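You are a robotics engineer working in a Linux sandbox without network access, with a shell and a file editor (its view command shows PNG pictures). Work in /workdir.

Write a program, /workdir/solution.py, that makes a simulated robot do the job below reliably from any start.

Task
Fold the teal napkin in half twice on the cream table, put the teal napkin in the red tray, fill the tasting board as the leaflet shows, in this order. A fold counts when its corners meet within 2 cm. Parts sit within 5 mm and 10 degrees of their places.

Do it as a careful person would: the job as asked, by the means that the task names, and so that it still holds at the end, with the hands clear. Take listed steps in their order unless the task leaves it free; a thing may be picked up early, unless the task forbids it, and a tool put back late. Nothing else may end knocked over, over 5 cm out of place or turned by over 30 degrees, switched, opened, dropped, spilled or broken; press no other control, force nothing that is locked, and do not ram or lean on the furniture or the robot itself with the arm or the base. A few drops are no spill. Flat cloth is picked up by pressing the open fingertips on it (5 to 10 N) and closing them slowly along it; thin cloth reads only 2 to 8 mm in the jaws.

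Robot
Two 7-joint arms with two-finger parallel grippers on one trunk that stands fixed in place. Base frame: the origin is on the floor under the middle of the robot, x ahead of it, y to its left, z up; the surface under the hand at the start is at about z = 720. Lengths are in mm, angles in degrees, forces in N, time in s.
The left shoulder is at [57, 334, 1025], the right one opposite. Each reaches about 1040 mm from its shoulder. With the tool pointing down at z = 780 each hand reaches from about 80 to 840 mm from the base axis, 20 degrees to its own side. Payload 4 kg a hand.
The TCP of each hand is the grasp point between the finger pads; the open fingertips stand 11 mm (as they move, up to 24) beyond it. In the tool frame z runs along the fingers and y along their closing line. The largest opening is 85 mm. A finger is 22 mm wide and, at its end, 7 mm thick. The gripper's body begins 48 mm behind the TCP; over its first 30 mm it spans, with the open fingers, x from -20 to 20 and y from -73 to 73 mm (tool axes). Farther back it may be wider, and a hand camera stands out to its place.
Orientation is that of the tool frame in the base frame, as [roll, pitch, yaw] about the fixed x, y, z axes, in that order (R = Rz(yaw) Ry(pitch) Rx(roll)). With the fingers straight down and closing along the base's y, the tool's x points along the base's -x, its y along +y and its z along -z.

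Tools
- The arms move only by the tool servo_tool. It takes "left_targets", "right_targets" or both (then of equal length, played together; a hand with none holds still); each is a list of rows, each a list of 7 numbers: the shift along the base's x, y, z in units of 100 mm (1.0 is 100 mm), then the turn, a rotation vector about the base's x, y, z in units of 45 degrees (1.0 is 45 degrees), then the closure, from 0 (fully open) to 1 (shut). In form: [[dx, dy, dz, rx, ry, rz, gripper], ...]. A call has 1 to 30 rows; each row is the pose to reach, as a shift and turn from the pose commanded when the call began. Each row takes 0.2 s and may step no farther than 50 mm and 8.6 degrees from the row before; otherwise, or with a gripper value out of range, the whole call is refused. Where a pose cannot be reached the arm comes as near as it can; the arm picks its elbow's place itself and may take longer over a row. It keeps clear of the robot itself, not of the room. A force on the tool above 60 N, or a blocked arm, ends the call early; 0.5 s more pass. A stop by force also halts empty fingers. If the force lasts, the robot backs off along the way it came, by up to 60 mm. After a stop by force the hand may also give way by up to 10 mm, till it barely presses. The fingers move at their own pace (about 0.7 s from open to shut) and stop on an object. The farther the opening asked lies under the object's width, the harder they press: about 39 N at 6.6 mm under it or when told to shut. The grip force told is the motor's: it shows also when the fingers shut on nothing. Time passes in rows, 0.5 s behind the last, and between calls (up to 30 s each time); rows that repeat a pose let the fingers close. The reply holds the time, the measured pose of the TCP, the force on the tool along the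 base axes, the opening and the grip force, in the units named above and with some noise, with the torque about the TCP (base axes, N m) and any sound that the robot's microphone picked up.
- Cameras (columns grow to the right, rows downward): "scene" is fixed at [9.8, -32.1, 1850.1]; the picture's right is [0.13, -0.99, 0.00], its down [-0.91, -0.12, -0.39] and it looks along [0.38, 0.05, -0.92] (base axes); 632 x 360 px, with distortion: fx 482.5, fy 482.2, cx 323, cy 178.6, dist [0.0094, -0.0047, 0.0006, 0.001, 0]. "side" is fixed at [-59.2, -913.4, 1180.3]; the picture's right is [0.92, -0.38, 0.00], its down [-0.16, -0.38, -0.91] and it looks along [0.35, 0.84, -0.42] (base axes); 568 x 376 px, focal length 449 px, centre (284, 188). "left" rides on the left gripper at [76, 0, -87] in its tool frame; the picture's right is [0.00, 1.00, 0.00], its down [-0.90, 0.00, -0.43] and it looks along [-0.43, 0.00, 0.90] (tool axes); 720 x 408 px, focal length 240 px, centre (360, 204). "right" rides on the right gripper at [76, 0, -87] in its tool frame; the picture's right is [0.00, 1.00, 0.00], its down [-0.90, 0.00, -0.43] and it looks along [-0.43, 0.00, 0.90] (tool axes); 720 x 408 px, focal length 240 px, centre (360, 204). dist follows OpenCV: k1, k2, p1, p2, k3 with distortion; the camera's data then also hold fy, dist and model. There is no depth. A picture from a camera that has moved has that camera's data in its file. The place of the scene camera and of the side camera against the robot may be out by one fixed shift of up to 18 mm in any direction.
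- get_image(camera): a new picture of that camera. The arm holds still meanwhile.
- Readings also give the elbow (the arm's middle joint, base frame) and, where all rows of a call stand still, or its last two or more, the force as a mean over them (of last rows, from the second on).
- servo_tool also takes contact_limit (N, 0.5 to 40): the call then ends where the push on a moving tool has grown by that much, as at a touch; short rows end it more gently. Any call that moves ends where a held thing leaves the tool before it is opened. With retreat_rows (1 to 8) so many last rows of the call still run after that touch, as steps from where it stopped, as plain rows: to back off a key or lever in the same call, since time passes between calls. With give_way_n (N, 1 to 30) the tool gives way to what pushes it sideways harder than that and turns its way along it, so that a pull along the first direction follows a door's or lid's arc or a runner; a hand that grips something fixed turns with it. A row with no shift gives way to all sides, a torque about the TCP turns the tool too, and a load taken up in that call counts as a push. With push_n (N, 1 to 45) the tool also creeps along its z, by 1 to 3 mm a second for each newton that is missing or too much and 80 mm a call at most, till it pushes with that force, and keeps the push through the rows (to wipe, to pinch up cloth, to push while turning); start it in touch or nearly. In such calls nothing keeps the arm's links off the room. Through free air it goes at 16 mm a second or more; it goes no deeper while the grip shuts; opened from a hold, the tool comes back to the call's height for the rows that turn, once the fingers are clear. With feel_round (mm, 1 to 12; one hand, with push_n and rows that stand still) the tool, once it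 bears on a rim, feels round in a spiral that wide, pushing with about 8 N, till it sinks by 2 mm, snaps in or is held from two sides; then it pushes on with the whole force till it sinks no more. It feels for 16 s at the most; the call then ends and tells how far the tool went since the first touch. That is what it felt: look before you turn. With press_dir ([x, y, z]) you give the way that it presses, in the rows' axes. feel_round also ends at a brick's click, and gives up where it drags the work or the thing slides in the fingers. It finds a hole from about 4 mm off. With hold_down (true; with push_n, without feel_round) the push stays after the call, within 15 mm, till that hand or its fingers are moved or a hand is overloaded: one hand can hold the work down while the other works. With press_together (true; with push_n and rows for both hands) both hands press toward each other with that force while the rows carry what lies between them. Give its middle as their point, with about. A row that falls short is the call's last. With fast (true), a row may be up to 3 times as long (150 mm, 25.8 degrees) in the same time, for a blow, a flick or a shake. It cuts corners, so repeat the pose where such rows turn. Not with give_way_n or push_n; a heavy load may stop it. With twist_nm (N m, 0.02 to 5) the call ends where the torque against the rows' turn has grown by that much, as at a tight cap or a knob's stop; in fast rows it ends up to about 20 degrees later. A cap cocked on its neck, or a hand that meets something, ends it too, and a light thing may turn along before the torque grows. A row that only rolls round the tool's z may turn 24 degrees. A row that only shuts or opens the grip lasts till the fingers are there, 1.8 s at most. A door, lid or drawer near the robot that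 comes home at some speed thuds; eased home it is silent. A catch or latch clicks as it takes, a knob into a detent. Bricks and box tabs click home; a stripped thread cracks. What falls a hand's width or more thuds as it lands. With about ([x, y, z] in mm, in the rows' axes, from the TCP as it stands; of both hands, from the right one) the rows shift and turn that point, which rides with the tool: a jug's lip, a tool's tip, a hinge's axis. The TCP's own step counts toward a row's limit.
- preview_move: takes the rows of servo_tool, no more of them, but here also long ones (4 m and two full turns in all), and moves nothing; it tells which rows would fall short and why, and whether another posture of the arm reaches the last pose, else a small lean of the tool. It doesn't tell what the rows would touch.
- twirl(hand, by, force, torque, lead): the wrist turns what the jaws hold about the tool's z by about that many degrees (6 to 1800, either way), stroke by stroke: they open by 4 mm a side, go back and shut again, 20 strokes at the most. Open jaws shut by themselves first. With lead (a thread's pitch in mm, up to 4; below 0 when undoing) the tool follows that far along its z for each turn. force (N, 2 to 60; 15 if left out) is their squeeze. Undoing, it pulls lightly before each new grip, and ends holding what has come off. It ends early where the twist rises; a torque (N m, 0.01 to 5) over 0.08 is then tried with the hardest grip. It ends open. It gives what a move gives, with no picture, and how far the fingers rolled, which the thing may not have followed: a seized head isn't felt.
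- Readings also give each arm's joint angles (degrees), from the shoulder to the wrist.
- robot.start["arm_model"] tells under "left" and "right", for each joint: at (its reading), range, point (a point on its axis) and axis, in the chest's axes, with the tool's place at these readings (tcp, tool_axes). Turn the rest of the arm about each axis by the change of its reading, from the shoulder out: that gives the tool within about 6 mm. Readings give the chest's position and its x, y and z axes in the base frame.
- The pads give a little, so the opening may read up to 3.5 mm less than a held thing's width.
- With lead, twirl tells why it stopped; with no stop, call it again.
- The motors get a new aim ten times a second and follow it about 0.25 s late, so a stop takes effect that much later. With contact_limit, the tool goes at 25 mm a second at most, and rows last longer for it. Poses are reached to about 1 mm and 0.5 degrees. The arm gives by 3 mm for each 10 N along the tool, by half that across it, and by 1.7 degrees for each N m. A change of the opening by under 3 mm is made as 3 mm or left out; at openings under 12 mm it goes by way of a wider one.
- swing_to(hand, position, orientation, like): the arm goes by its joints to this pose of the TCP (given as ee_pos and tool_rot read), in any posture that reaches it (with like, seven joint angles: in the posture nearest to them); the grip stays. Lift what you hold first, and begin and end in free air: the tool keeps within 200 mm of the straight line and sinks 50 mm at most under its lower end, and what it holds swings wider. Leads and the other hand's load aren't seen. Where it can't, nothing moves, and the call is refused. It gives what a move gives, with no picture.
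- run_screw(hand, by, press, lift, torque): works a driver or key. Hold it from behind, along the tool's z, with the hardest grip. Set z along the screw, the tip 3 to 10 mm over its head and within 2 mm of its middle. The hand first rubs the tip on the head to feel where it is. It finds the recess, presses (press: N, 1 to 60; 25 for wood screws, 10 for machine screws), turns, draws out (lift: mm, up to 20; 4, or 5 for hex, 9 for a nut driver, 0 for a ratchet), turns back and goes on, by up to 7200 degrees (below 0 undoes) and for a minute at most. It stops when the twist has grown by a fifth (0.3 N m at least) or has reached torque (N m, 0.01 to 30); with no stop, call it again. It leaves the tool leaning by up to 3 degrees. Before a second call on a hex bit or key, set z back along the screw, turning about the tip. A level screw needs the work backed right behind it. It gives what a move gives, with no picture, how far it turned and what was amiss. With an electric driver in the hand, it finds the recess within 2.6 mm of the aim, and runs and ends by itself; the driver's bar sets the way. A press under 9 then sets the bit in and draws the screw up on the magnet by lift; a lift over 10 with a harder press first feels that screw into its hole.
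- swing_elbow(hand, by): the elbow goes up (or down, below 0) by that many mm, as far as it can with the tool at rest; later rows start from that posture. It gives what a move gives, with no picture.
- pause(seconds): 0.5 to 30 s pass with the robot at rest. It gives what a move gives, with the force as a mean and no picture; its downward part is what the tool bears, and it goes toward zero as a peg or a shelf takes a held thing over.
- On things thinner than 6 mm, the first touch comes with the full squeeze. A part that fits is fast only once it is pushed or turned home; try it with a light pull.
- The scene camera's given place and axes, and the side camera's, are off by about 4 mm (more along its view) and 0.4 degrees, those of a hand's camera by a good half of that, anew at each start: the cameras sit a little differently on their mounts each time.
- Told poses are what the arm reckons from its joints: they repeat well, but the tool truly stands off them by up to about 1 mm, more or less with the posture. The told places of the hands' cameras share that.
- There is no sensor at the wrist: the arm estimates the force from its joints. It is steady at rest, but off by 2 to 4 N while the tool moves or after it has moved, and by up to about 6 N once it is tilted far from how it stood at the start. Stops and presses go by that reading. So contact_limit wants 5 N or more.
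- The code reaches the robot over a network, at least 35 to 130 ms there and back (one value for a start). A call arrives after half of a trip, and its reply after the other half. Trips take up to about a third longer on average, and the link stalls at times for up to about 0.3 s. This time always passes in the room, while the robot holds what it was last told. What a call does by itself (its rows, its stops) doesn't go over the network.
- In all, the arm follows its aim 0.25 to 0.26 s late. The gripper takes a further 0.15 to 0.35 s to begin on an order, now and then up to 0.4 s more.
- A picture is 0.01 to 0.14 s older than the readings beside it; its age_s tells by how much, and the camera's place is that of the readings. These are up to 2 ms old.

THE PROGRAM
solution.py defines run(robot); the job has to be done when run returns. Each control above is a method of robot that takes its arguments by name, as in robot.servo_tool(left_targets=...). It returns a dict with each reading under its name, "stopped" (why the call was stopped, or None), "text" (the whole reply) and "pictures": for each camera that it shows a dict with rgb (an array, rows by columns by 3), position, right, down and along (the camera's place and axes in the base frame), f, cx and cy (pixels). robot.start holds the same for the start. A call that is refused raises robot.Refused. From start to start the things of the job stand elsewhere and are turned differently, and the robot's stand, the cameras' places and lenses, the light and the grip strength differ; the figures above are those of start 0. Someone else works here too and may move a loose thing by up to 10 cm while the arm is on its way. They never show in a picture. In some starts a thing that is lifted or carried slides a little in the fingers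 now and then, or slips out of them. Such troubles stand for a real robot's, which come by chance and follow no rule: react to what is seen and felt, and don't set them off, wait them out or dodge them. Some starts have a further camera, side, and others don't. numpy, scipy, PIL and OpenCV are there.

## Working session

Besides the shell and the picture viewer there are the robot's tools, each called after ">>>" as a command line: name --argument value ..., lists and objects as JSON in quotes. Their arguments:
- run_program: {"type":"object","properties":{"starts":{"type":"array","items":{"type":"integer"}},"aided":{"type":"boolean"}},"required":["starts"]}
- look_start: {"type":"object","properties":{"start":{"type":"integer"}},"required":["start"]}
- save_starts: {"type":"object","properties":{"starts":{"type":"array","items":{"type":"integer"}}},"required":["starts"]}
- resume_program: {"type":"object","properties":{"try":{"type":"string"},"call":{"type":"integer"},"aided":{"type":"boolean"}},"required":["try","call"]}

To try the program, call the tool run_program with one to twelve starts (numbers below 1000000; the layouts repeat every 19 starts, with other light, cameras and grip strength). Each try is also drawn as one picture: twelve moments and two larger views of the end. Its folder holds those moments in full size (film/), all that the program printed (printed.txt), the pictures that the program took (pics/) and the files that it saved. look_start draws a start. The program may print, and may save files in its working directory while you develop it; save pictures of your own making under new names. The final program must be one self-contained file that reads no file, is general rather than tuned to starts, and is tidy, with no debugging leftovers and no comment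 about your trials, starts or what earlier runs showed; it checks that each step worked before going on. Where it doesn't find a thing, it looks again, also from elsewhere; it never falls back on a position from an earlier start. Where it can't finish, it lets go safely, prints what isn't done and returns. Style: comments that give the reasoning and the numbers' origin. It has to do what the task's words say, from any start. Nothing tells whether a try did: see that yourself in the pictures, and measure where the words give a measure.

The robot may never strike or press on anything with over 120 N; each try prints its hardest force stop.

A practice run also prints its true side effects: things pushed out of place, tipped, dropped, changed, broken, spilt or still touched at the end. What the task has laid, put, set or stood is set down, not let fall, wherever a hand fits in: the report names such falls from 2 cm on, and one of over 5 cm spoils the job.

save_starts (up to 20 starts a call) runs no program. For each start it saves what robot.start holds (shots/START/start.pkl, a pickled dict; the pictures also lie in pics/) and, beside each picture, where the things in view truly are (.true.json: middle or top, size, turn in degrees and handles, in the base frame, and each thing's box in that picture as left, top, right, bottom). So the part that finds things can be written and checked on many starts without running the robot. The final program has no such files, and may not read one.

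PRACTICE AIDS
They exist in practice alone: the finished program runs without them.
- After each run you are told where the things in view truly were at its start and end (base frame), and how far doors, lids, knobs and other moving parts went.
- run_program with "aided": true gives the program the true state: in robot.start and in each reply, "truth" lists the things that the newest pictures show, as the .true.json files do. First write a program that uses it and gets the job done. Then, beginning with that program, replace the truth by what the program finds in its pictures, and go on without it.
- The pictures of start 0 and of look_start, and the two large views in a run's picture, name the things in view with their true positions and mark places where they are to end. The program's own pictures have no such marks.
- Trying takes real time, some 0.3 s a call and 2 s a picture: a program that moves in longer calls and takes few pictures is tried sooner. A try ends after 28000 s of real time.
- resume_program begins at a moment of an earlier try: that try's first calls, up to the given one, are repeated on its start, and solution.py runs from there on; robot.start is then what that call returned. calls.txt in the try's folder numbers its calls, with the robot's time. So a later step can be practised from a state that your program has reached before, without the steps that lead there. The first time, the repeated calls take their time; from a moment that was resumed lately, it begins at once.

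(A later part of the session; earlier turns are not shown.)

```bash
cd /workdir && cat src/d_outline.py src/g_parts.py src/h_run.py
```

```text
# ------------------------------------------------------------------ napkin

SIDE = 310.0          # the napkin's edge
STAND = (150.0, 740.0)   # x and z of the front edge of the robot's own stand
PINCH_FORCE = 8.0     # within the 5 to 10 N that pick cloth up
PINCH_OPENING = 46.0  # flat cloth needs this much room between the fingers to buckle into a ridge
HEM_DEPTH = 15.0      # pinch this far in from a hem: half a finger's width and 4 mm
FREE_CORNER = (33.0, PINCH_OPENING)   # depth along the bisector and opening at which both fingertips stand on cloth
HEAP_CORNER = (18.0, 34.0)            # the same for a corner of the heap, where other layers begin close behind it
LAYER = 0.7           # what each thickness of cloth adds to the reading of the shut jaws


class Corner:
    """A convex corner of an outline: its legs' directions and straight lengths, and by how much its tip is missing."""

    def __init__(self, p, legs, lengths, blunt=0.0):
        self.p, self.legs, self.lengths, self.blunt = p, legs, lengths, blunt
        self.inward = unit(legs[0] + legs[1])
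        self.angle = float(np.degrees(np.arccos(np.clip(legs[0] @ legs[1], -1, 1))))

    def misses(self, xy):
        """By how many degrees the better leg misses a place."""
        way = unit(xy[:2] - self.p)
        return float(np.degrees(np.arccos(np.clip(max(leg @ way for leg in self.legs), -1, 1))))


class Outline:
    """The napkin as seen from above in one picture, taken as lying at height z."""

    def __init__(self, view, room, z=TABLE + 1):
        self.view, self.corners, self.points, self.area, self.whole = view, [], np.zeros((0, 2)), 0.0, False
        seen = view.clear > 0
        if "rack" in room.things:   # the spoons are teal too, and so are their pictures on the leaflet
            seen &= ~view.covered_by(room.things["rack"]) & ~view.covered_by(room.things["leaflet"], slanted=True)
        # Traced at three times the picture's size, the edge is good to a fraction of a pixel.
        teal = np.where(seen, view.teal - 0.15 * (view.logs[..., 1] < np.log(55)), 0)   # black is noisy
        large = cv2.resize(teal.astype(np.float32), None, fx=3, fy=3, interpolation=cv2.INTER_LINEAR)
        mask = cv2.morphologyEx((large > 0.24).astype(np.uint8), cv2.MORPH_OPEN, np.ones((5, 5)))
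        mask = cv2.morphologyEx(mask, cv2.MORPH_CLOSE, np.ones((5, 5)))
        contour = max(cv2.findContours(mask, cv2.RETR_EXTERNAL, cv2.CHAIN_APPROX_NONE)[0], key=cv2.contourArea, default=None)
        if contour is None or cv2.contourArea(contour) < 9 * 250:
            return
        pixels = (contour[:, 0] - 1) / 3
        places = ndimage.gaussian_filter1d(view.on_plane(pixels, z), 1.5, axis=0, mode="wrap")
        # At a spacing of 1 mm an index is a length.
        run = np.concatenate([[0], np.cumsum(np.linalg.norm(np.diff(places, axis=0), axis=1))])
        along = np.arange(0, min(run[-1], 4000))
        self.points = np.stack([np.interp(along, run, places[:, k]) for k in (0, 1)], 1)
        inside = ndimage.binary_erosion(seen, iterations=3)[tuple(np.round(pixels[:, ::-1]).astype(int).T)]
        self.real = np.interp(along, run, inside) > 0.99   # False where the view ends rather than the napkin
        moments = cv2.moments(self.points.astype(np.float32))
        self.area, self.whole = moments["m00"], bool(self.real.all())
        self.centre = np.array([moments["m10"], moments["m01"]]) / self.area
        self.corners = self._find_corners(20, 4)
        # Where a tip is curled up, the corner shows only in the longer straight hems that lead to it.
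        for corner in self._find_corners(50, 18):
            near = [c for c in self.corners if norm(c.p - corner.p) < 30]
            if corner.angle < 108 and min(corner.lengths) > 65 and all(c.angle > 105 for c in near):
                self.corners = [c for c in self.corners if c not in near] + [corner]

    def _find_corners(self, leg, skip):
        """The corners between legs of at least that length, which are taken to begin `skip` mm from the tip."""
        points, count, corners = self.points, len(self.points), []
        back, ahead = np.roll(points, leg, 0) - points, np.roll(points, -leg, 0) - points
        winding = np.sign(np.sum(points[:, 0] * np.roll(points[:, 1], -1) - points[:, 1] * np.roll(points[:, 0], -1)))
        cross = winding * (ahead[:, 0] * back[:, 1] - ahead[:, 1] * back[:, 0])
        angle = np.degrees(np.arctan2(cross, np.sum(ahead * back, 1))) % 360
        lowest = ndimage.minimum_filter1d(angle + 1e-6 * np.arange(count), leg + 1, mode="wrap")
        for i in np.flatnonzero((angle < 140) & (angle + 1e-6 * np.arange(count) <= lowest)):
            if not self.real[np.arange(i - leg, i + leg) % count].all():
                continue
            lines, lengths = [], []
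            for way in (1, -1):
                run = points[(i + way * np.arange(min(330, count // 2))) % count]
                length = leg
                while length + 5 < len(run) and self.line(run[skip:length + 5])[2] < 1.8 + length / 70:
                    length += 5
                lines.append(self.line(run[skip:min(length, skip + 41)]))
                lengths.append(norm(run[min(length, len(run) - 1)] - run[0]))
            (p, u, _), (q, v, _) = lines
            crossing = p + u * ((q - p) @ perp(v)) / (u @ perp(v)) if abs(u @ perp(v)) > 0.2 else points[i]
            place = crossing if norm(crossing - points[i]) < skip + 4 else points[i]
            corners.append(Corner(place, (u, v), lengths, float(np.linalg.norm(points - place, axis=1).min())))
        return corners

    @staticmethod
    def line(run):
        """Middle, direction and largest deviation of the line through a run of points."""
        middle = run.mean(0)
        way = np.linalg.svd(run - middle, full_matrices=False)[2][0]
        way = way * np.sign(way @ (run[-1] - run[0]))
        return middle, way, float(np.abs((run - middle) @ perp(way)).max())

    def corner_near(self, xy, within):
        near = [c for c in self.corners if norm(c.p - xy) < within]
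        return min(near, key=lambda c: norm(c.p - xy) + 0.2 * abs(c.angle - 90), default=None)

    def corner_like(self, corner, within):
        """The corner that another view showed, even if the cloth has been drawn or turned a little since."""
        near = [c for c in self.corners if norm(c.p - corner.p) < (within if c.inward @ corner.inward > 0.75 else 25)]
        return min(near, key=lambda c: norm(c.p - corner.p) + 0.5 * abs(c.angle - corner.angle) - 0.3 * min(*c.lengths, 50), default=None)

    def rectangle(self):
        """The smallest rectangle round the outline."""
        centre, size, yaw = cv2.minAreaRect(self.points.astype(np.float32))
        return Box(centre, yaw, size, 0)

    def square(self, yaw):
        """If the napkin lies flat, its corners: near right, far right, far left, near left as seen along `yaw`."""
        box = self.rectangle()
        box = Box(box.centre, yaw + wrap(box.yaw - yaw, 90), (SIDE, SIDE), 0)
        corners = [self.corner_near(p, 32) for p in box.corners()]
        if None in corners or not self.whole or self.area < 0.87 * SIDE ** 2:
            return None
        sides = [norm(a.p - b.p) for a, b in zip(corners, corners[1:] + corners[:1])]
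        return corners if min(sides) > SIDE - 30 and max(c.angle for c in corners) < 108 else None

    def edge_towards(self, inside, way):
        """Where the ray from a place inside the outline leaves it."""
        offsets = self.points - inside
        on_ray = offsets[(np.abs(offsets @ perp(way)) < 6) & (offsets @ way > 0)]
        return inside + way * np.median(on_ray @ way)


# ----------------------------------------------------------- tasting board

class Parts:
    """Moves the tasters and pegs with the left hand."""

    TASTER_GRIP = 43.0   # TCP above a taster's foot: the pads then hold its rim and stay clear of the board
    WELL_DEPTH = 14.0

    def __init__(self, job, scout):
        self.job, self.arms, self.room, self.scout = job, job.arms, job.room, scout
        self.taken = None   # the pose in which the held part was taken
        self.foot = None    # its lower end, in the tool's axes
        self.seated = {}    # what is in the board, with its place in the board's axes

    # ---- handling

    def foot_place(self):
        pose = self.arms.pose("left")
        return pose.p + pose.axes @ self.foot

    def with_foot_at(self, point, turn):
        pose = self.taken.turned(turn)
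        return pose.but(p=point - pose.axes @ self.foot)

    def roomiest(self, poses, without):
        """Of some poses, the nearest one that has room enough."""
        def merit(pose):
            turn = abs(pose.yaw - self.arms.yaw["left"])
            return min(self.room.hand_gap(pose, without), 12) - 0.02 * turn - 0.1 * norm(pose.lean) - norm(self.arms.overreach("left", pose))
        return max(poses, key=merit)

    def yaws(self, place):
        return self.arms.middle_yaw("left", place) + np.arange(-140, 141, 10)

    def holds(self):
        """Empty jaws either reach their opening without force, or are shut."""
        if self.arms.squeeze("left") < 1.2 or self.arms.width("left") < 1.5:
            self.job.loads.pop("left", None)
        return "left" in self.job.loads

    def carry(self, goal, without=()):
        self.job.travel("left", goal, without)
        if not self.holds():
            raise Setback("the part slipped from the fingers")

    def grasp(self, pose, foot, width, opening, radius):
        """Goes down round a part, shuts the jaws to `opening`, and lifts the part clear of its hole."""
        self.job.go({"left": pose.shifted(32 * UP)}, step=30)
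        self.job.go({"left": pose}, step=5, contact_limit=10)
        self.job.go({"left": pose.but(opening=opening)}, rest=3)
        self.taken = self.arms.pose("left")
        self.foot = self.taken.axes.T @ (foot - self.taken.p) * [1, 0, 1]   # the jaws have centred it
        dbg.part('gripped', self)  #D
        if self.arms.width("left") < width + 3:
            self.job.loads["left"] = (norm(self.foot), radius)
        if not self.holds():
            raise Setback("the fingers missed the part")
        self.job.go({"left": self.taken.shifted(28 * UP)}, step=10)

    def release(self, opening):
        """Lets go, rises, and gives the picture from there."""
        now = self.arms.pose("left").but(opening=opening)
        self.job.loads.pop("left", None)
        self.arms.move({"left": now}, rest=3)
        self.arms.move({"left": [now.shifted(15 * UP), now.shifted(55 * UP)]}, step=16)
        dbg.part('released')  #D
        return self.arms.picture("left")

    def lower(self, mouth, turn, depth, force=7):
        """Lowers the part at a place until it bears or is that deep; gives how far below the place its foot has come."""
        above = self.with_foot_at(mouth + 6 * UP, turn)
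        self.job.go({"left": above}, step=16)
        self.job.go({"left": above})   # a second go takes out what the first fell short by
        dbg.part('above', self, mouth)  #D
        self.arms.move({"left": above.shifted(-(depth + 6) * UP)}, step=2.5, contact_limit=force)
        dbg.part('lowered', self, mouth)  #D
        if not self.holds():
            raise Setback("the part slipped from the fingers")
        return mouth[2] - self.foot_place()[2]

    def feel_in(self, mouth):
        """Feels round for the hole that the part has missed; gives the same as `lower`."""
        self.arms.play({"left": [self.arms.pose("left")] * 3}, push_n=8, press_dir=[0, 0, -1], feel_round=4)
        dbg.part('felt', self, mouth); dbg.log(self.arms.reply['text'][:200])  #D
        return mouth[2] - self.foot_place()[2]

    def bare_places(self, without=()):
        """Places on the table round the board, and how far each is from the nearest thing or edge."""
        places = self.room.things["board"].place(lattice(np.arange(-90, 270, 10), np.arange(-200, 210, 10), [0])[:, :2])
        return places, np.minimum(self.room.gap(places, without), -self.room.table.distance(places))

    # ---- board

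    def board_place(self, local, height=BOARD_TOP):
        return at(self.room.things["board"].place(local), TABLE + height)

    def find_board(self):
        """Finds the board anew; what is in it has moved with it."""
        self.scout.search("board")
        board = self.room.things["board"]
        view = self.job.view("left", board.centre, 250 + self.job.loads.get("left", (0,))[0] / 2, 180)
        seen = [(local, place[:2]) for local, place in self.scout.holes(view) if local not in self.seated.values()]
        if seen:
            board.centre = board.centre + np.median([place - board.place(local) for local, place in seen], axis=0)
        for name, local in self.seated.items():
            self.room.things[name].centre = board.place(local)
        dbg.found('board', board, len(seen))  #D

    # ---- tasters

    def taster_top(self, name):
        """Finds the hole in the top of the taster that the hand hovers over."""
        view = self.arms.picture("left")
        box = self.scout.confirm(name, view)
        top = view.hole(at(box.centre, TABLE + TASTER_TOP), PEGS["wafer"].bore, 8)
        if top is None:
            raise Setback(f"the {name} taster's top is not to be seen")
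        return top[:2]

    def take_taster(self, name):
        def grip(xy, yaw):
            return self.job.leaning("left", at(xy, TABLE + self.TASTER_GRIP), 0, yaw, 70.0, level=True)

        if self.holds():
            return
        centre = self.room.things[name].centre
        pose = self.roomiest([grip(centre, yaw) for yaw in self.yaws(centre)], [name])
        self.job.travel("left", pose.shifted(85 * UP))
        centre = self.room.things[name].centre = self.taster_top(name)
        dbg.aim(name + ' taster', centre)  #D
        self.grasp(grip(centre, pose.yaw), at(centre, TABLE), 49.5, 45.0, 28)

    def over(self, name, foot, height):
        """Carries the held taster to above a place, turned so that the jaws have room to open; gives that turn."""
        poses = [self.with_foot_at(foot, yaw - self.taken.yaw).but(opening=62.0) for yaw in self.yaws(foot)]
        turn = self.roomiest(poses, [name]).yaw - self.taken.yaw
        self.carry(self.with_foot_at(foot + height * UP, turn), [name])
        return turn

    def stand(self, name, area=None):
        """Stands the held taster on the nearest free place, well away from an area if one is given."""
        places, free = self.bare_places([name])
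        merit = np.minimum(free, 62) - 0.01 * np.linalg.norm(places - self.foot_place()[:2], axis=1)
        foot = at(places[np.argmax(merit + (np.minimum(area.distance(places) - 130, 0) if area else 0))], TABLE)
        self.lower(foot, self.over(name, foot, 25), 12)
        self.room.things[name].centre = foot[:2]
        self.release(64.0)

    def clear_away(self, area):
        """Moves the tasters that are near an area of the table to free places on the left."""
        def set_aside(name):
            self.take_taster(name)
            self.stand(name, area)

        for name in sorted(FLAVOURS, key=lambda name: -self.room.things[name].centre[1]):
            if area.distance(self.room.things[name].centre) < 78:
                self.job.park("right")
                self.job.retry(lambda: set_aside(name), lambda: self.recover(name))

    def seat_taster(self, name):
        self.take_taster(name)
        mouth = self.board_place(WELLS[name])
        turn = self.over(name, mouth - 10 * UP, 60)
        # The taster hides its well, but the board's edges show whether that is still in its place.
        board = self.room.things["board"]
        rating = rate([self.arms.picture("left")], model("board"), board.centre[None], board.yaw)[0]
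        dbg.log('  board there %.2f' % rating)  #D
        if rating < 0.2:
            raise Setback("the board was not where it had been")
        depth = self.lower(mouth, turn, self.WELL_DEPTH + 10)
        if depth < 6:
            depth = self.feel_in(mouth)
        if depth < 6:
            self.job.lift("left")
            self.stand(name)
            raise Setback(f"the {name} taster would not go into its well")
        box = self.room.things[name]
        box.centre = mouth[:2]
        top = self.release(62.0).hole(mouth + (TASTER_TOP - self.WELL_DEPTH) * UP, PEGS["wafer"].bore)
        dbg.log('  top', None if top is None else (top - mouth).round(1))  #D
        if top is None:
            raise Setback(f"the {name} taster does not sit in its well")
        box.height, self.seated[name] = box.height + BOARD_TOP - self.WELL_DEPTH, WELLS[name]

    # ---- pegs

    def take_peg(self, kind):
        """Takes the peg of that kind that is nearest to the hand's camera, with the jaws on its flat faces."""
        if self.holds():
            return
        peg, slot = PEGS[kind], min((y for y, other in self.room.slots.items() if other == kind), default=None)
        if slot is None:
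            raise GiveUp(f"no {kind} is left in the rack")

        def grip():
            rack = self.room.things["rack"]
            foot = at(rack.place((0, slot)), TABLE + RACK_FLOOR)
            return self.job.leaning("left", foot + (peg.length - 4) * UP, 0, rack.yaw + 90, 28.0, level=True), foot

        self.job.travel("left", self.job.in_reach("left", grip()[0].shifted(110 * UP)))
        self.scout.confirm("rack", self.arms.picture("left"))
        dbg.aim(kind, grip()[1])  #D
        self.grasp(*grip(), peg.thickness, peg.squeeze_to, 15)
        del self.room.slots[slot]

    def find_foot(self, kind, mouth, turn):
        """Holds the peg over bare table near a place, and measures where its end is, at the height taken for it."""
        places, free = self.bare_places()
        background = places[np.argmax(np.minimum(free, 45) - 0.02 * np.linalg.norm(places - mouth[:2] - [100, 0], axis=1))]
        pose = self.with_foot_at(at(background, max(mouth[2] + 35, TABLE + 80)), turn)
        foot = pose.p + pose.axes @ self.foot
        sight = foot - pose.p - pose.axes @ HAND_CAMERA
        self.carry(pose.shifted(at(sight[:2] * (foot[2] - TABLE) / sight[2], 0)))
        foot = self.arms.picture("left").peg_end(self.foot_place(), PEGS[kind].end)
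        if foot is None:
            raise Setback(f"the {kind}'s end is not to be seen")
        dbg.part('foot %s w %.1f' % ((foot - self.foot_place())[:2].round(1), dbg.band), self)  #D
        pose = self.arms.pose("left")
        self.foot = pose.axes.T @ (foot - pose.p)

    def insert(self, kind, name, local, height):
        """Takes a peg and sets it into the hole at that place of the board and that height."""
        peg, board, mouth = PEGS[kind], self.room.things["board"], self.board_place(local, height)
        self.take_peg(kind)
        turn = board.yaw + 90 - self.taken.yaw
        for attempt in range(3):
            self.find_foot(kind, mouth, turn)
            self.carry(self.with_foot_at(mouth + 35 * UP, turn))
            found = self.arms.picture("left").hole(mouth, peg.bore)
            dbg.log('  hole', None if found is None else (found - mouth).round(1), round(dbg.contrast, 2))  #D
            if found is None:
                raise Setback(f"the hole for the {kind} is not to be seen")
            # A wafer would break if it were driven home, so it is let go just short of the bottom.
            depth = self.lower(found, turn, peg.depth - 3, 5) if kind == "wafer" else self.lower(found, turn, peg.depth + 10)
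            if depth < 6 and attempt:
                depth = self.feel_in(found)
            if depth >= 6:
                break
            # It has touched beside the hole, which tells its true length below the fingers.
            self.foot = self.foot + self.arms.pose("left").axes.T @ (min(depth, 0) * UP)
        else:
            raise Setback(f"the {kind} would not go into its hole")
        view, foot = self.release(24.0), height - peg.depth
        # A peg may lean in its hole, which moves its upper part by some millimetres.
        leans = found[:2] + lattice(range(-8, 9, 2), range(-8, 9, 4), [0])[:, :2]
        rating = rate([view], [(kind, peg_points(kind, (0, 0), foot))], leans, board.yaw).max()
        dbg.log('  stands %.2f' % rating)  #D
        if rating < 0.3:
            raise Setback(f"the {kind} does not stand in its hole")
        self.room.things[name] = Box(found, board.yaw, (peg.thickness, peg.width), foot + peg.length)
        self.seated[name] = local

    # ---- all

    def recover(self, source):
        """Gets the hand clear, and finds the part's source again if it was lost."""
        holding = self.holds()
        dbg.part('LOST' if not holding else 'recover')  #D
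        self.job.lift("left")
        if not holding:
            self.scout.search(source)

    def put_back(self):
        """Sets a part that could not be placed down where it was taken."""
        if self.holds():
            self.job.lift("left")
            self.carry(self.taken.shifted(45 * UP))
            self.arms.move({"left": self.taken}, step=3, contact_limit=6)
            self.release(self.arms.width("left") + 15)
        elif self.arms.pose("left").p[2] < TABLE + 90:
            self.job.lift("left")

    def fill(self):
        """Goes through the leaflet's steps in their order; gives what was left undone."""
        def into_board(local, kind):
            name = f"{kind} in hole {list(HOLES).index(local) + 1}"
            return name, "rack", partial(self.insert, kind, name, local, BOARD_TOP)

        def wafer(flavour):
            if flavour not in self.seated:
                raise GiveUp("its taster is not in the board")
            self.insert("wafer", "wafer in " + flavour, WELLS[flavour], BOARD_TOP - self.WELL_DEPTH + TASTER_TOP)

        def recover(source):
            self.recover(source)
            self.find_board()

        pegs, undone = [into_board(local, kind) for local, kind in HOLES.items()], []
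        steps = pegs[:1] + [(name + " taster", name, partial(self.seat_taster, name)) for name in FLAVOURS]
        steps += [("wafer in " + name, "rack", partial(wafer, name)) for name in FLAVOURS] + pegs[1:]
        self.job.park("right")
        for name, source, action in steps:
            dbg.log('STEP', name, self.arms.reply['clock'])  #D
            try:
                self.job.retry(action, partial(recover, source), 4)
            except GiveUp as why:
                undone.append(f"{name}: {why}")
                dbg.log('GIVEUP', undone[-1])  #D
                self.put_back()
        return undone


# --------------------------------------------------------------------- job

def run(robot):
    job = Job(Arms(robot), Room())
    scout = Scout(job)
    tray, parts, undone = Tray(job, scout), Parts(job, scout), []

    def attempt(what, action):
        try:
            action()
            dbg.log('DONE', what, job.arms.reply['clock'], dbg.now())  #D
            return True
        except GiveUp as why:
            undone.append(f"{what}: {why}")
            dbg.log('GIVEUP', undone[-1])  #D
            return False

    def make_room():
        napkin.centre = scout.survey().centre
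        napkin.choose_spot()
        tray.clear_away(napkin.work_area(), napkin.centre)

    def set_tasters_aside():
        try:
            parts.clear_away(napkin.spot)
        finally:
            parts.put_back()

    napkin = Napkin(job, tray, None)
    if attempt("the whole job", make_room):
        if dbg.var('napkin', 1):  #D
         attempt("clearing the table", set_tasters_aside)
         if attempt("folding the napkin", napkin.fold_twice):
            attempt("putting the napkin in the tray", lambda: job.retry(napkin.into_tray, lambda: job.lift("right")))
        attempt("putting the tray back", lambda: tray.put_back(napkin.centre))
        if dbg.var('board', 1):  #D
         attempt("filling the board", lambda: undone.extend(parts.fill()))
        for hand in HANDS:
            attempt(f"clearing the {hand} hand", lambda: job.park(hand))
    dbg.truth('END', 'scene')  #D
    print("Not done: " + "; ".join(undone) if undone else "The job is done.")
```

```bash
cd /workdir && cat src/c_find.py exp/common.py exp/e11.py exp/q.py build.sh fs.py; ls runs | tail -30; ls q
```

```text
# ------------------------------------------------------------------ models
# A model lists groups of points, in the thing's own axes and from the table up, with the shade that each group shows.
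# The sizes were measured in pictures of the parts.

BOARD_TOP, TASTER_TOP, RACK_TOP, RACK_FLOOR = 20.0, 59.0, 29.0, 7.0
WELLS = dict(zip(FLAVOURS, [(-8, 88), (-8, 8), (-8, -72)]))
HOLES = {(30, 108): "number", (30, 54): "spoon", (30, -26): "spoon", (30, -106): "spoon"}
Peg = namedtuple("Peg", "length thickness width end bore squeeze_to depth")
PEGS = {   # end and bore are the radii of its lower end and of its hole; a wafer is brittle, so it gets a light grip
    "number": Peg(88, 9, 28, 3.2, 5.0, 2.0, 14.0), "spoon": Peg(88, 3, 18, 0.0, 3.9, 0.0, 14.0),
    "wafer": Peg(70, 10, 10, 3.2, 5.5, 7.0, 23.0)}
SLOTS = {y: kind for y, kind in zip(range(-120, 121, 40), ["number"] + 3 * ["spoon"] + 3 * ["wafer"])}
SHAPES = {   # footprint, height and rounding
    "table": ((610, 1290), 0, 0), "board": ((96, 245), BOARD_TOP, 0), "rack": ((50, 275), 95, 0),
    "leaflet": ((193, 420), 265, 0), "tray": ((210, 210), 20, 10), **{name: ((0, 0), 60, 25) for name in FLAVOURS},
}


def lattice(xs, ys, zs):
    return np.array([(x, y, z) for x in xs for y in ys for z in zs], float)


def rings(centres, radii, z, count=8):
    return np.array([at(np.add(centre, r * heading(360 * i / count + 20 * r)), z)
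                     for centre in centres for r in radii for i in range(count)])


def frames(size, offsets, z, count=4):
    """Points along a rectangle's edges, moved outwards by each of the offsets."""
    (a, b), along = np.divide(size, 2), np.linspace(-0.8, 0.8, count)
    return np.concatenate([points for d in offsets
                           for points in (lattice((-a - d, a + d), b * along, [z]), lattice(a * along, (-b - d, b + d), [z]))])


def peg_points(kind, place, foot):
    """Points on a peg that stands at `place` with its foot at that height."""
    across, heights = {"number": ((-11, 11), (62, 72, 85)), "spoon": ((-5, 0, 5), (66, 75, 84)),
                       "wafer": ((-2, 2), (42, 50, 58, 66))}[kind]
    return lattice([place[0]], np.add(place[1], across), np.add(foot, heights))


def model(name, slots=SLOTS):
    size = SHAPES[name][0]
    if name == "table":
        def near(insets):
            return lattice(np.subtract(insets, size[0] / 2), np.linspace(-600, 600, 21), [0])
        return [("edge", near((-1, 1))), ("not edge", near((5, 10, 25))), ("vanilla", near((3, 10, 25))),
                ("edge", frames(size, (-6, 0, 6), 0, 16)), ("not edge", frames(size, (-20,), 0, 12))]
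    if name == "board":
        return [("wood", frames(size, (-1.5, -4, -12), BOARD_TOP)), ("not wood", frames(size, (2, 7, 16), BOARD_TOP))]
    if name == "tray":
        return [("red", frames((230, 230), (-1.5, -4, -12, -40), 20)), ("not red", frames((230, 230), (1.5, 4, 12), 20))]
    if name == "leaflet":
        def face(ys):
            return np.array([(193 * (t - 0.5), y, 265 * t) for t in np.linspace(0.02, 0.5, 10) for y in ys])
        return [("edge", face((-212, -208))), ("white", face((-204, -200))), ("not edge", face((-202,))),
                ("edge", lattice((-98, -95), np.linspace(-200, 200, 20), [0]))]
    if name == "rack":
        pegs = [(kind, np.concatenate([peg_points(kind, (0, y), RACK_FLOOR) for y in slots if slots[y] == kind]))
                for kind in sorted(set(slots.values()))]
        rim = np.arange(-130, 131, 20)
        return pegs + [("white", lattice((-22, -14, 14, 22), rim, [RACK_TOP])), ("not white", lattice((-40,), rim, [0])),
                       ("not white", np.concatenate([rings([(0, y) for y in SLOTS], [1.5], RACK_TOP, 3)]))]
    return [("dark", rings([(0, 0)], (1.5, 3.5), TASTER_TOP, 4)), (name, rings([(0, 0)], (10, 14), TASTER_TOP - 5)),
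            ("edge", rings([(0, 0)], (24,), 33, 16)), ("not edge", rings([(0, 0)], (12,), TASTER_TOP - 5))]


def rate(views, groups, centres, yaw):
    """How well a model fits the views at each of the centres: the geometric mean of its groups' fits."""
    if len(centres) > 20000:   # OpenCV samples fewer than 2^15 rows at a time
        return np.concatenate([rate(views, groups, part, yaw) for part in np.array_split(centres, 2)])
    rating = np.ones(len(centres))
    for shade, points in groups:
        turned = np.column_stack([Box((0, 0), yaw, (0, 0), 0).place(points[:, :2]), TABLE + points[:, 2]])
        places = np.column_stack([centres, np.zeros(len(centres))])[:, None] + turned
        fit, seen = sum(view.sample(places, np.dstack([view.shade(shade), view.shows(shade)])).sum(1) for view in views).T
        rating *= fit / np.maximum(seen, 0.4 * len(points)) + 0.01   # a group that is mostly hidden proves little
    return rating ** (1 / len(groups))


def match(views, name, centre, reach, yaw=0.0, turn=0.0, slots=SLOTS, allowed=None):
    """The best placing of a thing within `reach` (along x and y) of a centre and `turn` of a yaw, and its rating."""
    groups, (size, height, radius) = model(name, slots), SHAPES[name]
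    step, reach = (12.0 if name in ("board", "tray") else 4.0), np.ones(2) * reach
    swing = np.degrees(step / max(norm(size) / 2, 1))
    while True:
        xs, ys = (step * np.arange(-n, n + 1) for n in np.ceil(reach / step))
        centres = np.asarray(centre, float)[:2] + np.stack(np.meshgrid(xs, ys), -1).reshape(-1, 2)
        yaws = yaw + swing * np.arange(-np.ceil(turn / swing), np.ceil(turn / swing) + 1)
        ratings = np.array([rate(views, groups, centres, angle) for angle in yaws]) * (allowed(centres) if allowed else 1)
        i, j = np.unravel_index(np.argmax(ratings), ratings.shape)
        centre, yaw = centres[j], yaws[i]
        if step < 0.6:
            return Box(centre, yaw, size, height, radius), float(ratings[i, j])
        reach, turn, step, swing = np.full(2, 1.3 * step), 1.3 * swing * (turn > 0), step / 3, swing / 3


class Scout:
    """Finds things with the hands' cameras and keeps the room up to date."""

    SURE = {"table": 0.5, "leaflet": 0.4, "board": 0.7, "tray": 0.7, "rack": 0.65, **dict.fromkeys(FLAVOURS, 0.5)}
    TURN = {"board": 20, "rack": 20, "tray": 45}

    def __init__(self, job):
        self.job, self.arms, self.room = job, job.arms, job.room

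    def spot(self, name, views, centre, reach, turn=None):
        """Notes where a thing is if the views show it within reach of a centre; tells whether they do."""
        room = self.room

        def free(centres):   # the leaflet has pictures of tasters, and the rack has dark spots
            others = [room.things[other] for other in ("leaflet", "rack") if other in room.things]
            return np.all([box.distance(centres) > 12 for box in others] + [room.table.distance(centres) < -12], axis=0)

        box, rating = match(views, name, centre, reach, room.things[name].yaw if name in room.things else 0.0,
                            self.TURN.get(name, 0) if turn is None else turn, room.slots, free if name in FLAVOURS else None)
        dbg.found(name, box, rating)  #D
        if rating > self.SURE[name]:
            room.things[name] = box
        return rating > self.SURE[name]

    def search(self, name, centre=None):
        """Looks for a thing round the place where it should be: from two sides, then from higher up and farther."""
        hand = "right" if name == "tray" else "left"
        centre = self.room.things[name].centre if centre is None else centre
        self.job.park(OTHER[hand])
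        for height, yaw, aside, reach in ((340, 180, 50, 130), (450, 90, 120, 250), (450, 180, 140, 380)):
            yaw = yaw if hand == "left" else -yaw
            # The picture is wide but not tall, so the two views lie one behind the other.
            views = [self.job.view(hand, centre + side * aside * heading(yaw), height, yaw) for side in (1, -1)]
            if self.spot(name, views, centre, reach):
                return
        raise GiveUp(f"the {name} is not to be seen")

    def confirm(self, name, view):
        """Finds a thing more exactly in a close view, which also shows whether someone has moved it."""
        box = self.room.things[name]
        if not self.spot(name, [view], box.centre, 8, min(self.TURN.get(name, 0), 2)):
            raise Setback(f"the {name} was not where it had been")
        return self.room.things[name]

    def survey(self):
        """Finds everything; gives the middle of the napkin. The first views are from above the tallest things."""
        arms, room, views = self.arms, self.room, {hand: [] for hand in HANDS}
        self.job.straighten("left")
        for left, right in ((330, -400), (130, -230)):
            self.job.go({"left": Pose([400, left, 1050], 90), "right": Pose([450, right, 1050], -90)}, step=45)
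            for hand in HANDS:
                views[hand].append(arms.picture(hand))
        everywhere = views["left"] + views["right"]
        room.table, rating = match(everywhere, "table", (580, -75), 180)
        dbg.found("table", room.table, rating)  #D
        if rating < self.SURE["table"]:
            raise GiveUp("the table is not to be seen")
        for name, hand, local, reach in (("leaflet", "left", (190, 380), (50, 120)), ("board", "left", (-100, 300), (170, 250)),
                                         ("rack", "left", (40, 300), (130, 200)), ("tray", "right", (0, -300), (200, 250))):
            if not self.spot(name, views[hand], room.table.place(local), reach):
                self.search(name, room.table.place(local))
        self.job.retry(lambda: self.calibrate("right", "tray", 400), lambda: self.search("tray"))
        self.job.retry(lambda: self.calibrate("left", "board", 215), lambda: self.search("board"))
        behind = room.things["board"].place((140, -20))
        close = [self.job.view("left", behind + [0, y], 400, 180) for y in (120, -120)]
        for name in FLAVOURS:
            if not self.spot(name, close, behind, (230, 380)):
                self.search(name, behind)
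        return max((Outline(view, room) for view in everywhere + close), key=lambda outline: outline.area * (1 + outline.whole))

    def holes(self, view):
        """For each of the board's small holes that a view shows: its place on the board, and where it is seen."""
        board = self.room.things["board"]
        seen = [(local, view.hole(at(board.place(local), TABLE + BOARD_TOP), PEGS[kind].bore)) for local, kind in HOLES.items()]
        return [(local, place) for local, place in seen if place is not None]

    def calibrate(self, hand, name, height):
        """Finds how far a camera sits off its told place: that error turns with the hand, while a thing stays put."""
        yaws = (25, 205) if hand == "left" else (-90, -270)
        seen = []
        for yaw in yaws:
            view = self.job.view(hand, self.room.things[name].centre, height, yaw)
            box = self.confirm(name, view)
            marks = self.holes(view) if name == "board" else [((0, 0), at(box.centre, TABLE + box.height))]
            seen += [(view, local, place) for local, place in marks]
        # The unknowns are the thing's shift and turn, and the camera's shift; a slight pull to 0 settles what is not seen.
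        rows, errors = [0.05 * np.eye(6)], [np.zeros(6)]
        for view, local, place in seen:
            ray, arm = place - view.position, box.place(local) - box.centre
            moves = view.axes[:, :2] - np.outer(view.axes[:, 2], ray[:2] / ray[2])
            rows.append(np.column_stack([np.eye(2), perp(arm) / 100, -moves.T]))
            errors.append(place[:2] - box.place(local))
        fit = np.linalg.lstsq(np.concatenate(rows), np.concatenate(errors), rcond=None)[0]
        box.centre, box.yaw = box.centre + fit[:2], box.yaw + np.degrees(fit[2] / 100)
        self.arms.lens[hand] += fit[3:]
        dbg.log('lens', hand, fit[3:].round(1), len(seen), np.abs(np.concatenate(rows) @ fit - np.concatenate(errors))[6:].max().round(1)); dbg.found(name, box, 9)  #D

import time,os,glob
class Limit(Exception): pass
class Dbg:
    a=None; cap=1e9
    def log(s,*a):
        with open('log.txt','a') as f: print(*a,file=f)
    V={}
    def var(s,k,d): return s.V.get(k,d)
    def limit(s):
        if s.a.reply['clock']>s.cap: raise Limit()
    def ws(s): return ' '.join(f"{h[0]} {s.a.width(h)}/{s.a.squeeze(h):.0f}" for h in HANDS)
    def own(s):
        n=s.a.truth.get('teal napkin'); return n and np.array(n['own_corners'])
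    def truth(s,tag,cam=None):
        if not s.a.aided: 
            s.log(s.a.reply['clock'],tag); return
        if cam: s.a.picture(cam)
        o=s.own(); d=lambda i,j:round(norm(o[i]-o[j])); n=s.a.truth['teal napkin']
        s.log(s.a.reply['clock'],'#%d'%s.a.n,tag,o.astype(int).tolist(),'d',d(0,1),d(1,2),d(2,3),d(3,0),'x',d(0,2),d(1,3),'top',n['top_z'],'open',n['lies_open'])
    def cloth(s,tag,o,held=None):
        s.truth(tag)
        if o.area: s.log('    area %.2f'%(o.area/SIDE**2),o.whole,o.rectangle().size.round(1),[(c.p.round().tolist(),round(c.angle),np.round(c.lengths).tolist(),round(c.blunt))+(() if held is None else (round(norm(at(c.p,TABLE)-held)),)) for c in o.corners if c.angle<125])
    NAMES={'table':'cream table','board':'tasting board','rack':'garnish rack','leaflet':'tasting leaflet','tray':'red tray','number':'table number','spoon':'gelato spoon','wafer':'wafer roll'}
    def near(s,name,xy):
        name=s.NAMES.get(name,name if 'taster' in name else name+' taster')
        c=[t for t in getattr(s.a,'all',[]) if t['name']==name]
        return min(c,key=lambda t:norm(np.array(t.get('centre',t.get('top'))[:2])-xy[:2]),default=None)
    def found(s,name,box,rating):
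        t=s.near(name,box.centre)
        s.log('  found',name,'%.2f'%rating,box.centre.round(),*(('err',(box.centre-t.get('centre',t.get('top'))[:2]).round(1),'' if name in FLAVOURS else round(wrap(box.yaw-t['yaw'],90),1)) if t else ()))
    def aim(s,name,xy):
        s.cur=name; t=s.near(name,xy); s.log(s.a.reply['clock'],'#%d'%s.a.n,'AIM',name,(xy[:2]-t['centre'][:2]).round(1) if t else '')
    def part(s,tag,parts=None,mouth=None):
        a=s.a; out=[]; r=a.reply; snd=[l for l in r['text'].split('\n') if 'click' in l or 'thud' in l]
        if a.aided and tag in('LOST',): a.picture('scene')
        if parts: s.foot=parts.foot_place(); out=['foot',s.foot.round(1)]+(['to mouth',(s.foot-mouth).round(1)] if mouth is not None else [])
        t=s.near(s.cur,s.foot) if hasattr(s,'foot') else None
        if t: out+=['true',np.array(t['centre'][:2]+t['foot_top_z'][:1]).astype(int),'tilt',t['tilt'],'yaw',t['yaw']]
        s.log('  ',r['clock'],tag,*out,'w',a.width('left'),a.squeeze('left'),'F',a.force('left').round(),*snd)
dbg=Dbg(); log=dbg.log; np.set_printoptions(suppress=True)
class X(Arms):
    def __init__(s,robot):
        super().__init__(robot); s.truth={}; s.keep(robot.start); s.aided=bool(s.truth); dbg.a=s; s.n=0
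    def keep(s,r):
        if r.get('truth'):
            s.all=r['truth']
            for t in r['truth']: s.truth[t['name']]=t
    def call(s,tool,**k):
        r=super().call(tool,**k); s.keep(r); s.n+=1
        if r['stopped'] and 'contact_limit' not in k: log('STOP',tool,r['stopped'])
        odd=[l[:170]+str([np.round(r[h+'_elbow']).tolist() for h in HANDS]) for l in r['text'].split('\n') if 'short' in l or 'sound' in l or 'heard' in l]
        if odd: log('TEXT',r['clock'],odd)
        return r
    def picture(s,c):
        r=s.robot.get_image(camera=c); s.keep(r); s.n+=1
        return View(r['pictures'][c], s.width(c), s.lens[c]) if c in HANDS else None
    def thing(s,name): return s.truth.get(name)
    def st(s,h,tag=''):
        p=s.pose(h); log(f"{tag} t={s.reply['clock']} {h} p={p.p} yaw={p.yaw:.1f} lean={p.lean.round(1)} F={s.force(h)} w={s.width(h)} q={np.round(s.reply[h+'_joint angles']).tolist()}")
def home(a):
    r=a.call('swing_to',hand='left',position=[340,330,1050],orientation=[180,0,-90],like=[0,20,-10,90,5,70,80]); a.unwrap_yaw('left')
def start_no(): return int(os.getcwd().split('start')[-1])
run0=run; Arms=X
Dbg.now=lambda s:time.strftime('%M:%S')
def run(robot):
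    k=start_no(); dbg.cap=450; dbg.V=dict(napkin=not 1900<=k<3800,board=k>=1900)
    try: run0(robot)
    except Limit: log('LIMIT')
def resume(robot,run,start):
    a=X(robot)
    for h in HANDS:
        if a.width(h)<12: a.opening[h]=0.0
    import sys,re; sys.path.insert(0,'/workdir'); import tr
    T={t['name']:t for t in tr.truth(start%19)}; a.picture('scene'); T.update(a.truth); room=Room()
    for k,(size,height,radius) in SHAPES.items():
        t=T[dbg.NAMES.get(k,k+' taster')]; box=Box(t.get('centre',t.get('top')),wrap(t['yaw']+90,90),size,height,radius)
        if k=='table': room.table=box
        else: room.things[k]=box
    for l in open(f'/workdir/runs/{run}_start{start}/log.txt'):
        m=re.match(r'lens (\w+) \[(.*?)\]',l)
        if m: a.lens[m[1]]=np.array(m[2].split(),float)
    job=Job(a,room); n=Napkin(job,Tray(job,Scout(job)),np.array(T['teal napkin']['centre'][:2])); n.choose_spot(); log('FLAT 0')
    return a,job,n
def fold_tray(n,tray=True,**V):
    dbg.V=V; n.second_fold()
    if tray: n.into_tray()
    else: n.folded()
    dbg.truth('END','scene')
def run(robot):
    f=sorted(glob.glob('/workdir/q/*.py'))[0]; src=open(f).read(); os.rename(f,'variant.txt'); log('VARIANT',f,src.split('\n')[1])
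    g=globals(); g['robot']=robot; exec(src,g)
#!/bin/bash
cd /workdir; cat src/*.py > solution.py; for f in "$@"; do cat exp/$f.py >> solution.py; done; python3 -m py_compile solution.py; date
"""fs.py RUN starts: compact story of the folds"""
import sys,re,ast,numpy as np,itertools
run=sys.argv[1]
import glob
starts=sys.argv[2:] or sorted([d.split('start')[-1] for d in glob.glob(f'runs/{run}_start*')],key=int)
for s in starts:
    out=[]; on=False; L=open(f'runs/{run}_start{s}/log.txt').read().split('\n'); n=0
    for i,l in enumerate(L):
        if l.startswith('FLAT'): on=True; out.append('\n  F'+l.split()[1].split('.')[0]); n=0
        if not on: continue
        m=re.match(r'\s*([\d.]+) #\d+ (\w+) (\[\[.*\]\]) d .* top ([\d.]+)',l)
        if m:
            o=np.array(ast.literal_eval(m[3])); D=sorted(np.linalg.norm(o[a]-o[b]) for a,b in itertools.combinations(range(4),2))
            v=f'{D[-1]:.0f}' if D[-1]<120 else (f'{D[0]:.0f},{D[1]:.0f}' if D[1]<120 else 'flat')
            z=''
            if m[2]=='hang': z='z'+'/'.join(str(k) for k in o[:,2]-o[:,2].min())
            if m[2]=='pinched' and D[1]<120: z='L%.0f/%.0f'%tuple(d for d in (np.linalg.norm(o[a]-o[(a+1)%4]) for a in range(4)) if d>120)
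            if m[2]=='look':
                r=re.search(r'\[\s*([\d.]+)\s+([\d.]+)\s*\]',L[i+1]); z=f'[{float(r[1]):.0f}x{float(r[2]):.0f}]t{int(float(m[4]))-720}' if r else ''
            if m[2] not in('dipped','staged','END') and v!='flat': out.append(f'{m[2][:4]} {v}{z}')
            if m[2]=='dragged' and D[-1]>120: out.append('\n   ')
        elif re.match(r'\s+(pinched|again|lifted|l \d)',l): out.append(re.sub(r'\s+',' ',l.strip()).replace('pinched ','P').replace('again ','A').replace('lifted ','U').replace('l ','').replace(' r ','|'))
        elif l.startswith(('SETB','GIVE','STOP','TEXT')): out.append(l[:60])
        elif l.startswith('DONE folding'): out.append('\n   ')
        elif 'pinch right' in l: out.append('p'+l.split(' w ')[1].split()[0])
    print(s,*out)
057_start77
057_start78
057_start79
057_start80
057_start81
057_start82
057_start83
057_start84
057_start85
057_start86
057_start87
058_start57
059_start57
060_start57
061_start57
062_start0
062_start19
062_start38
063_start88
063_start89
063_start90
063_start91
063_start92
063_start93
063_start94
063_start95
063_start96
063_start97
063_start98
063_start99
```

```bash
cd /workdir && for d in runs/0[3-6]*; do if [ -f $d/variant.txt ]; then echo "== $d: $(tail -n +2 $d/variant.txt | tr '\n' ';' | cut -c1-230)"; r=${d#runs/}; python3 fs.py ${r%%_*} 2>/dev/null | tr '\n' ' ' | cut -c1-260; echo; fi; done; python3 fs.py 063
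```

```text
== runs/033_start0: fold2(n);
0 

== runs/034_start0: fold2(n,opening=66,rows=9);
0 

== runs/035_start0: fold2(n,opening=56,rows=8,lean=(0,26),depth=(20,28));
0 

== runs/036_start0: fold2(n,look=False);
0 

== runs/037_start0: fold2(n,opening=80,rows=9,look=False);
0 

== runs/038_start0: scan(n,[-5,-30,20,-55,45,70,-80,0]);
0 

== runs/039_start0: fold2(n);
0 

== runs/040_start0: fold2(n);
0 

== runs/041_start0: fold2(n,opening=70,low=12,release=(20,0,40));
0 

== runs/042_start0: fold3(n);
0 

== runs/043_start0: fold3(n,opening=66,stretch=6,dip=20,depth=(22,22));
0 

== runs/047_start57: p2(n,g2(n),stages=5,pics=True);hang(n);
57 

== runs/048_start57: p2(n,g2(n));hang(n);
57 

== runs/049_start57: p2(n,g2(n),force=18);hang(n);
57 

== runs/050_start57: n.fold(g2(n,opening=66),2,6.5,480);dbg.truth('end','scene');
57 

== runs/051_start57: fold_tray(n);
57 

== runs/052_start57: p2(n,gv(n),lead=3,stages=3,pics=True);hang(n);
57 

== runs/053_start57: seq(n,gv(n));hang(n);
57 

== runs/054_start57: p2(n,gv(n,opening=48),lead=2,stages=3,pics=True);hang(n);
57 

== runs/055_start57: p2(n,gv(n,tilt=(-2,0)),force=10);hang(n);
57 

== runs/056_start57: p2(n,gv(n,opening=82),stages=3,pics=True);hang(n);
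57 

== runs/058_start57: fold_tray(n,tent=[(25,0),(40,0),(40,15),(55,15),(55,0)],by='corner');
57    F0 look 6,8[157x312]t9 P3.2/17|66.4/0 stag 6,8 stag 6,7 stag 5,8 stag 6,8 stag 6,7 P3.2/18|6.8/4 A3.2/17|3.6/21 pinc 6,7L198/205 U3.2/18|3.6/22 hang 60z7/46/26/0 3.2/17|3.6/21 drag 40 look 37[159x160]t26 look 36[160x156]t26 p2.0 spin 36 half 29 draw 27 l

== runs/059_start57: fold_tray(n,tent=[(25,0)],R=(60,15),air=3,stretch=3,by='corner');
57    F0 look 6,8[157x312]t9 P3.2/19|66.4/0 stag 6,7 P3.2/18|2.8/11 pinc 6,8L254/261 U3.2/19|2.8/10 hang 30z6/11/2/0 3.2/19|2.8/10 drag 29 look 29[156x157]t27 look 32[156x159]t24 p2.0 spin 29 half 25 draw 33 look 32[162x177]t28 

== runs/060_start57: fold_tray(n,False,tent=[(25,0)],R=(60,15),air=3,stretch=5);
57    F0 look 6,8[157x312]t9 P3.2/19|66.4/0 stag 6,7 stag 5,8 stag 7,23 P3.2/19|3.2/11 pinc 6,24L248/257 U2.8/18|2.8/22 hang 46z13/10/1/0 2.8/19|2.8/22 drag 25 look 26[160x171]t21 

== runs/061_start57: fold_tray(n,False,tent=[(25,0)],R=(60,15),air=4,stretch=5);
57    F0 look 6,8[157x312]t9 P3.2/19|66.4/0 stag 6,7 P3.2/19|2.8/16 stag 6,8 stag 7,7 P3.2/19|4.0/18 stag 7,8 pinc 7,7L248/255 U3.2/19|4.0/19 hang 34z5/12/1/0 3.2/19|4.0/18 drag 11 look 10[156x158]t11 

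88 
  F262 P4.4/3|1.9/28 A2.2/7|1.9/28 A2.2/10|1.9/28 A1.9/22|1.9/28 U1.9/23|1.9/28 hang 10,18z8/10/1/0 1.9/22|1.9/28 drag 5,9 
    look 5,8[159x313]t9 crea 5,8 look 4,9[159x312]t10 P12.6/26|66.2/0 A11.5/27|66.2/0 A11.8/23|66.2/0 A9.6/24|66.2/0 P3.7/8|3.0/8 P3.7/7|3.7/19 pinc 6,8L246/253 U3.7/8|3.7/20 hang 35z7/11/0/6 3.7/8|3.7/20 drag 37 look 37[162x168]t34 
    look 37[162x167]t34 look 37[167x163]t32 p2.2 spin 39 half 39 draw 41 look 41[183x161]t21
89 
  F246 P2.0/43|2.0/43 U2.0/42|2.0/43 hang 15,27z6/11/0/3 2.0/43|2.0/43 drag 5,7 
    look 5,7[315x160]t7 crea 5,7 look 6,7[159x315]t7 P2.4/42|66.4/0 P2.4/42|2.4/33 P2.4/41|3.2/43 pinc 6,21L226/247 U2.4/42|3.2/43 hang 62z1/55/27/0 2.4/41|3.2/43 drag 50 look 48[176x161]t18 
    look 48[176x161]t18 look 48[177x159]t19 p0.0 SETBACK the fingers shut on no cloth look 48[176x160]t19 SETBACK no hand can get at the napkin there look 48[177x160]t19 SETBACK no hand can get at the napkin there GIVEUP putting the napkin in the tray: no hand can get at th
90 
  F228 P2.4/3|2.4/4 A2.0/17|2.0/16 U2.0/16|2.0/16 hang 12,18z4/9/0/5 2.0/16|2.0/16 drag 2,7 
    look 2,7[159x315]t7 crea 2,7 look 2,7[158x315]t7 P6.5/13|66.3/0 A2.7/35|66.3/0 P2.7/35|10.5/30 P2.7/35|2.7/30 pinc 1,19L234/251 U2.7/35|2.7/31 hang 34z0/28/3/5 2.7/35|2.7/31 drag 22 look 22[163x162]t19 
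    look 22[163x161]t19 look 23[163x162]t19 p0.0 SETBACK the fingers shut on no cloth look 23[162x162]t19 p0.0 SETBACK the fingers shut on no cloth look 23[163x162]t19 SETBACK no hand can get at the napkin there GIVEUP putting the napkin in the tray: no hand can get at th
91 
  F283 P2.0/23|2.0/25 U2.0/22|2.0/25 hang 20,20z8/10/0/2 2.0/22|2.0/24 drag 8,12 
    look 7,11[317x159]t11 crea 7,11 look 6,12[158x318]t11 P3.5/4|66.4/0 A2.9/24|66.4/0 P2.9/25|2.9/5 P2.9/25|3.2/23 pinc 10,16L262/279 U2.9/24|3.2/23 hang 29z8/22/0/5 2.9/25|2.9/23 drag 119 look 119[156x166]t23 
    look 119[157x165]t23 look 110[161x159]t23 p3.2 spin 95 half 31 draw 27 look 26[167x173]t38
92 
  F256 P2.0/36|2.0/36 U2.0/36|2.0/36 hang 18,19z5/10/0/0 2.0/36|2.0/36 drag 7,9 
    look 7,9[158x318]t9 crea 7,9 look 7,9[158x317]t9 P3.1/10|66.1/0 A2.8/22|66.1/0 P2.8/21|8.1/29 P2.8/21|3.1/26 pinc 8,16L230/242 U2.8/22|3.1/26 hang 45z3/26/0/3 2.5/36|3.1/25 drag 31 look 31[167x180]t18 
    look 31[167x180]t18 look 30[167x180]t17 p2.5 spin 28 half 22 draw 20 look 20[165x171]t28
93 
  F312 P2.0/42|2.0/42 U2.0/42|2.0/42 hang 10,10z6/9/3/0 2.0/42|2.0/42 drag 2,8 
    look 2,8[318x160]t11 crea 2,8 look 3,8[159x318]t11 P2.6/41|66.0/0 P2.6/42|3.3/13 P2.6/42|3.3/42 pinc 2,9L244/250 U2.6/42|3.3/42 hang 26z6/6/0/3 2.6/42|3.3/42 drag 9 look 9[160x163]t10 
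    look 9[158x164]t10 look 10[164x158]t10 A85.1/0|3.3/18 p3.3 spin 10 half 7 draw 8 look 8[160x162]t19 GIVEUP putting the napkin in the tray: the napkin lies on th
94 
  F277 P2.1/39|2.1/39 U2.1/38|2.1/39 hang 12,15z6/6/0/0 2.1/39|2.1/38 drag 6,8 
    look 6,8[319x158]t6 crea 6,8 look 7,8[158x318]t6 P2.9/37|66.3/0 P2.9/37|2.9/15 P2.9/37|3.1/33 pinc 10,34L238/277 U2.9/37|2.9/31 hang 57z39/39/0/32 2.9/37|2.9/31 drag 55 look 55[172x187]t26 
    look 55[172x186]t26 look 55[187x175]t23 p2.1 spin 55 half 52 draw 57 look 56[189x185]t31 GIVEUP putting the napkin in the tray: the napkin lies on th
95 
  F432 P1.9/35|3.4/5 A1.9/35|1.9/13 U1.9/35|1.9/12 hang 22,24z0/2/0/6 1.9/34|1.9/13 drag 5,13 
    look 5,13[157x313]t17 crea 5,13 look 5,13[157x311]t16 STOP servo_tool stopped in row 8 (left hand): the held thing P37.6/1|66.5/0 A2.3/35|66.5/0 P2.3/35|4.2/10 P2.3/35|3.0/35 pinc 5,21L246/227 U2.3/35|3.0/35 hang 34z3/0/6/27 2.3/34|2.7/35 drag 20 look 19[163x160]t16 
    look 19[160x164]t16 look 21[162x158]t17 A85.1/0|3.4/6 A85.1/0|4.2/3 A85.1/0|2.3/34 p2.3 spin 20 half 18 draw 17 look 17[159x154]t32
96 
  F444 P2.2/43|4.3/5 A2.2/43|2.5/6 A2.2/43|2.2/43 U2.2/43|2.2/43 hang 14,16z2/5/7/0 2.2/43|2.2/43 drag 2,3 
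    look 2,3[314x158]t12 crea 2,3 look 2,4[156x313]t9 P2.5/43|66.2/0 P2.5/43|3.2/10 P2.5/43|3.2/43 pinc 3,3L244/247 U2.5/43|3.2/43 hang 21z2/8/5/0 2.5/43|3.2/43 drag 6 look 5[157x163]t11 
    look 5[158x162]t11 look 7[161x158]t9 p2.2 spin 5 half 5 draw 6 look 6[161x155]t14
97 
  F301 P2.0/23|2.0/23 U2.0/23|2.0/23 hang 12,18z7/7/0/0 2.0/22|2.0/23 drag 8,8 
    look 8,8[155x313]t7 crea 8,8 look 8,9[154x312]t7 P3.1/23|66.1/0 P3.1/23|3.9/7 P3.1/23|5.6/2 pinc 9,18L216/241 U3.1/23|3.1/23 hang 37z12/24/0/2 3.1/23|3.1/22 drag 19 look 19[164x155]t17 
    look 19[165x155]t17 look 19[167x153]t18 A85.1/0|4.5/6 A85.1/0|5.6/2 A85.1/0|3.1/10 p2.8 spin 18 half 18 draw 16 look 17[164x161]t35
98
99 
  F223 P6.7/3|1.9/26 A4.8/5|1.9/26 A1.9/26|1.9/25 U1.9/26|1.9/26 hang 4,15z3/4/0/0 1.9/26|1.9/26 drag 5,9 
    look 5,9[318x160]t9 crea 5,9 look 4,9[160x317]t9 P7.2/4|65.9/0 A4.8/6|65.9/0 A4.5/6|65.9/0 A2.9/26|65.9/0 P2.9/26|3.2/9 P2.9/26|3.5/23 pinc 6,8L246/252 U2.9/26|3.5/22 hang 39z4/10/0/0 2.9/26|3.5/22 drag 6 look 7[159x163]t10 
    look 7[160x161]t10 look 7[163x158]t9 p2.9 spin 7 half 7 draw 7 look 7[160x158]t38
```

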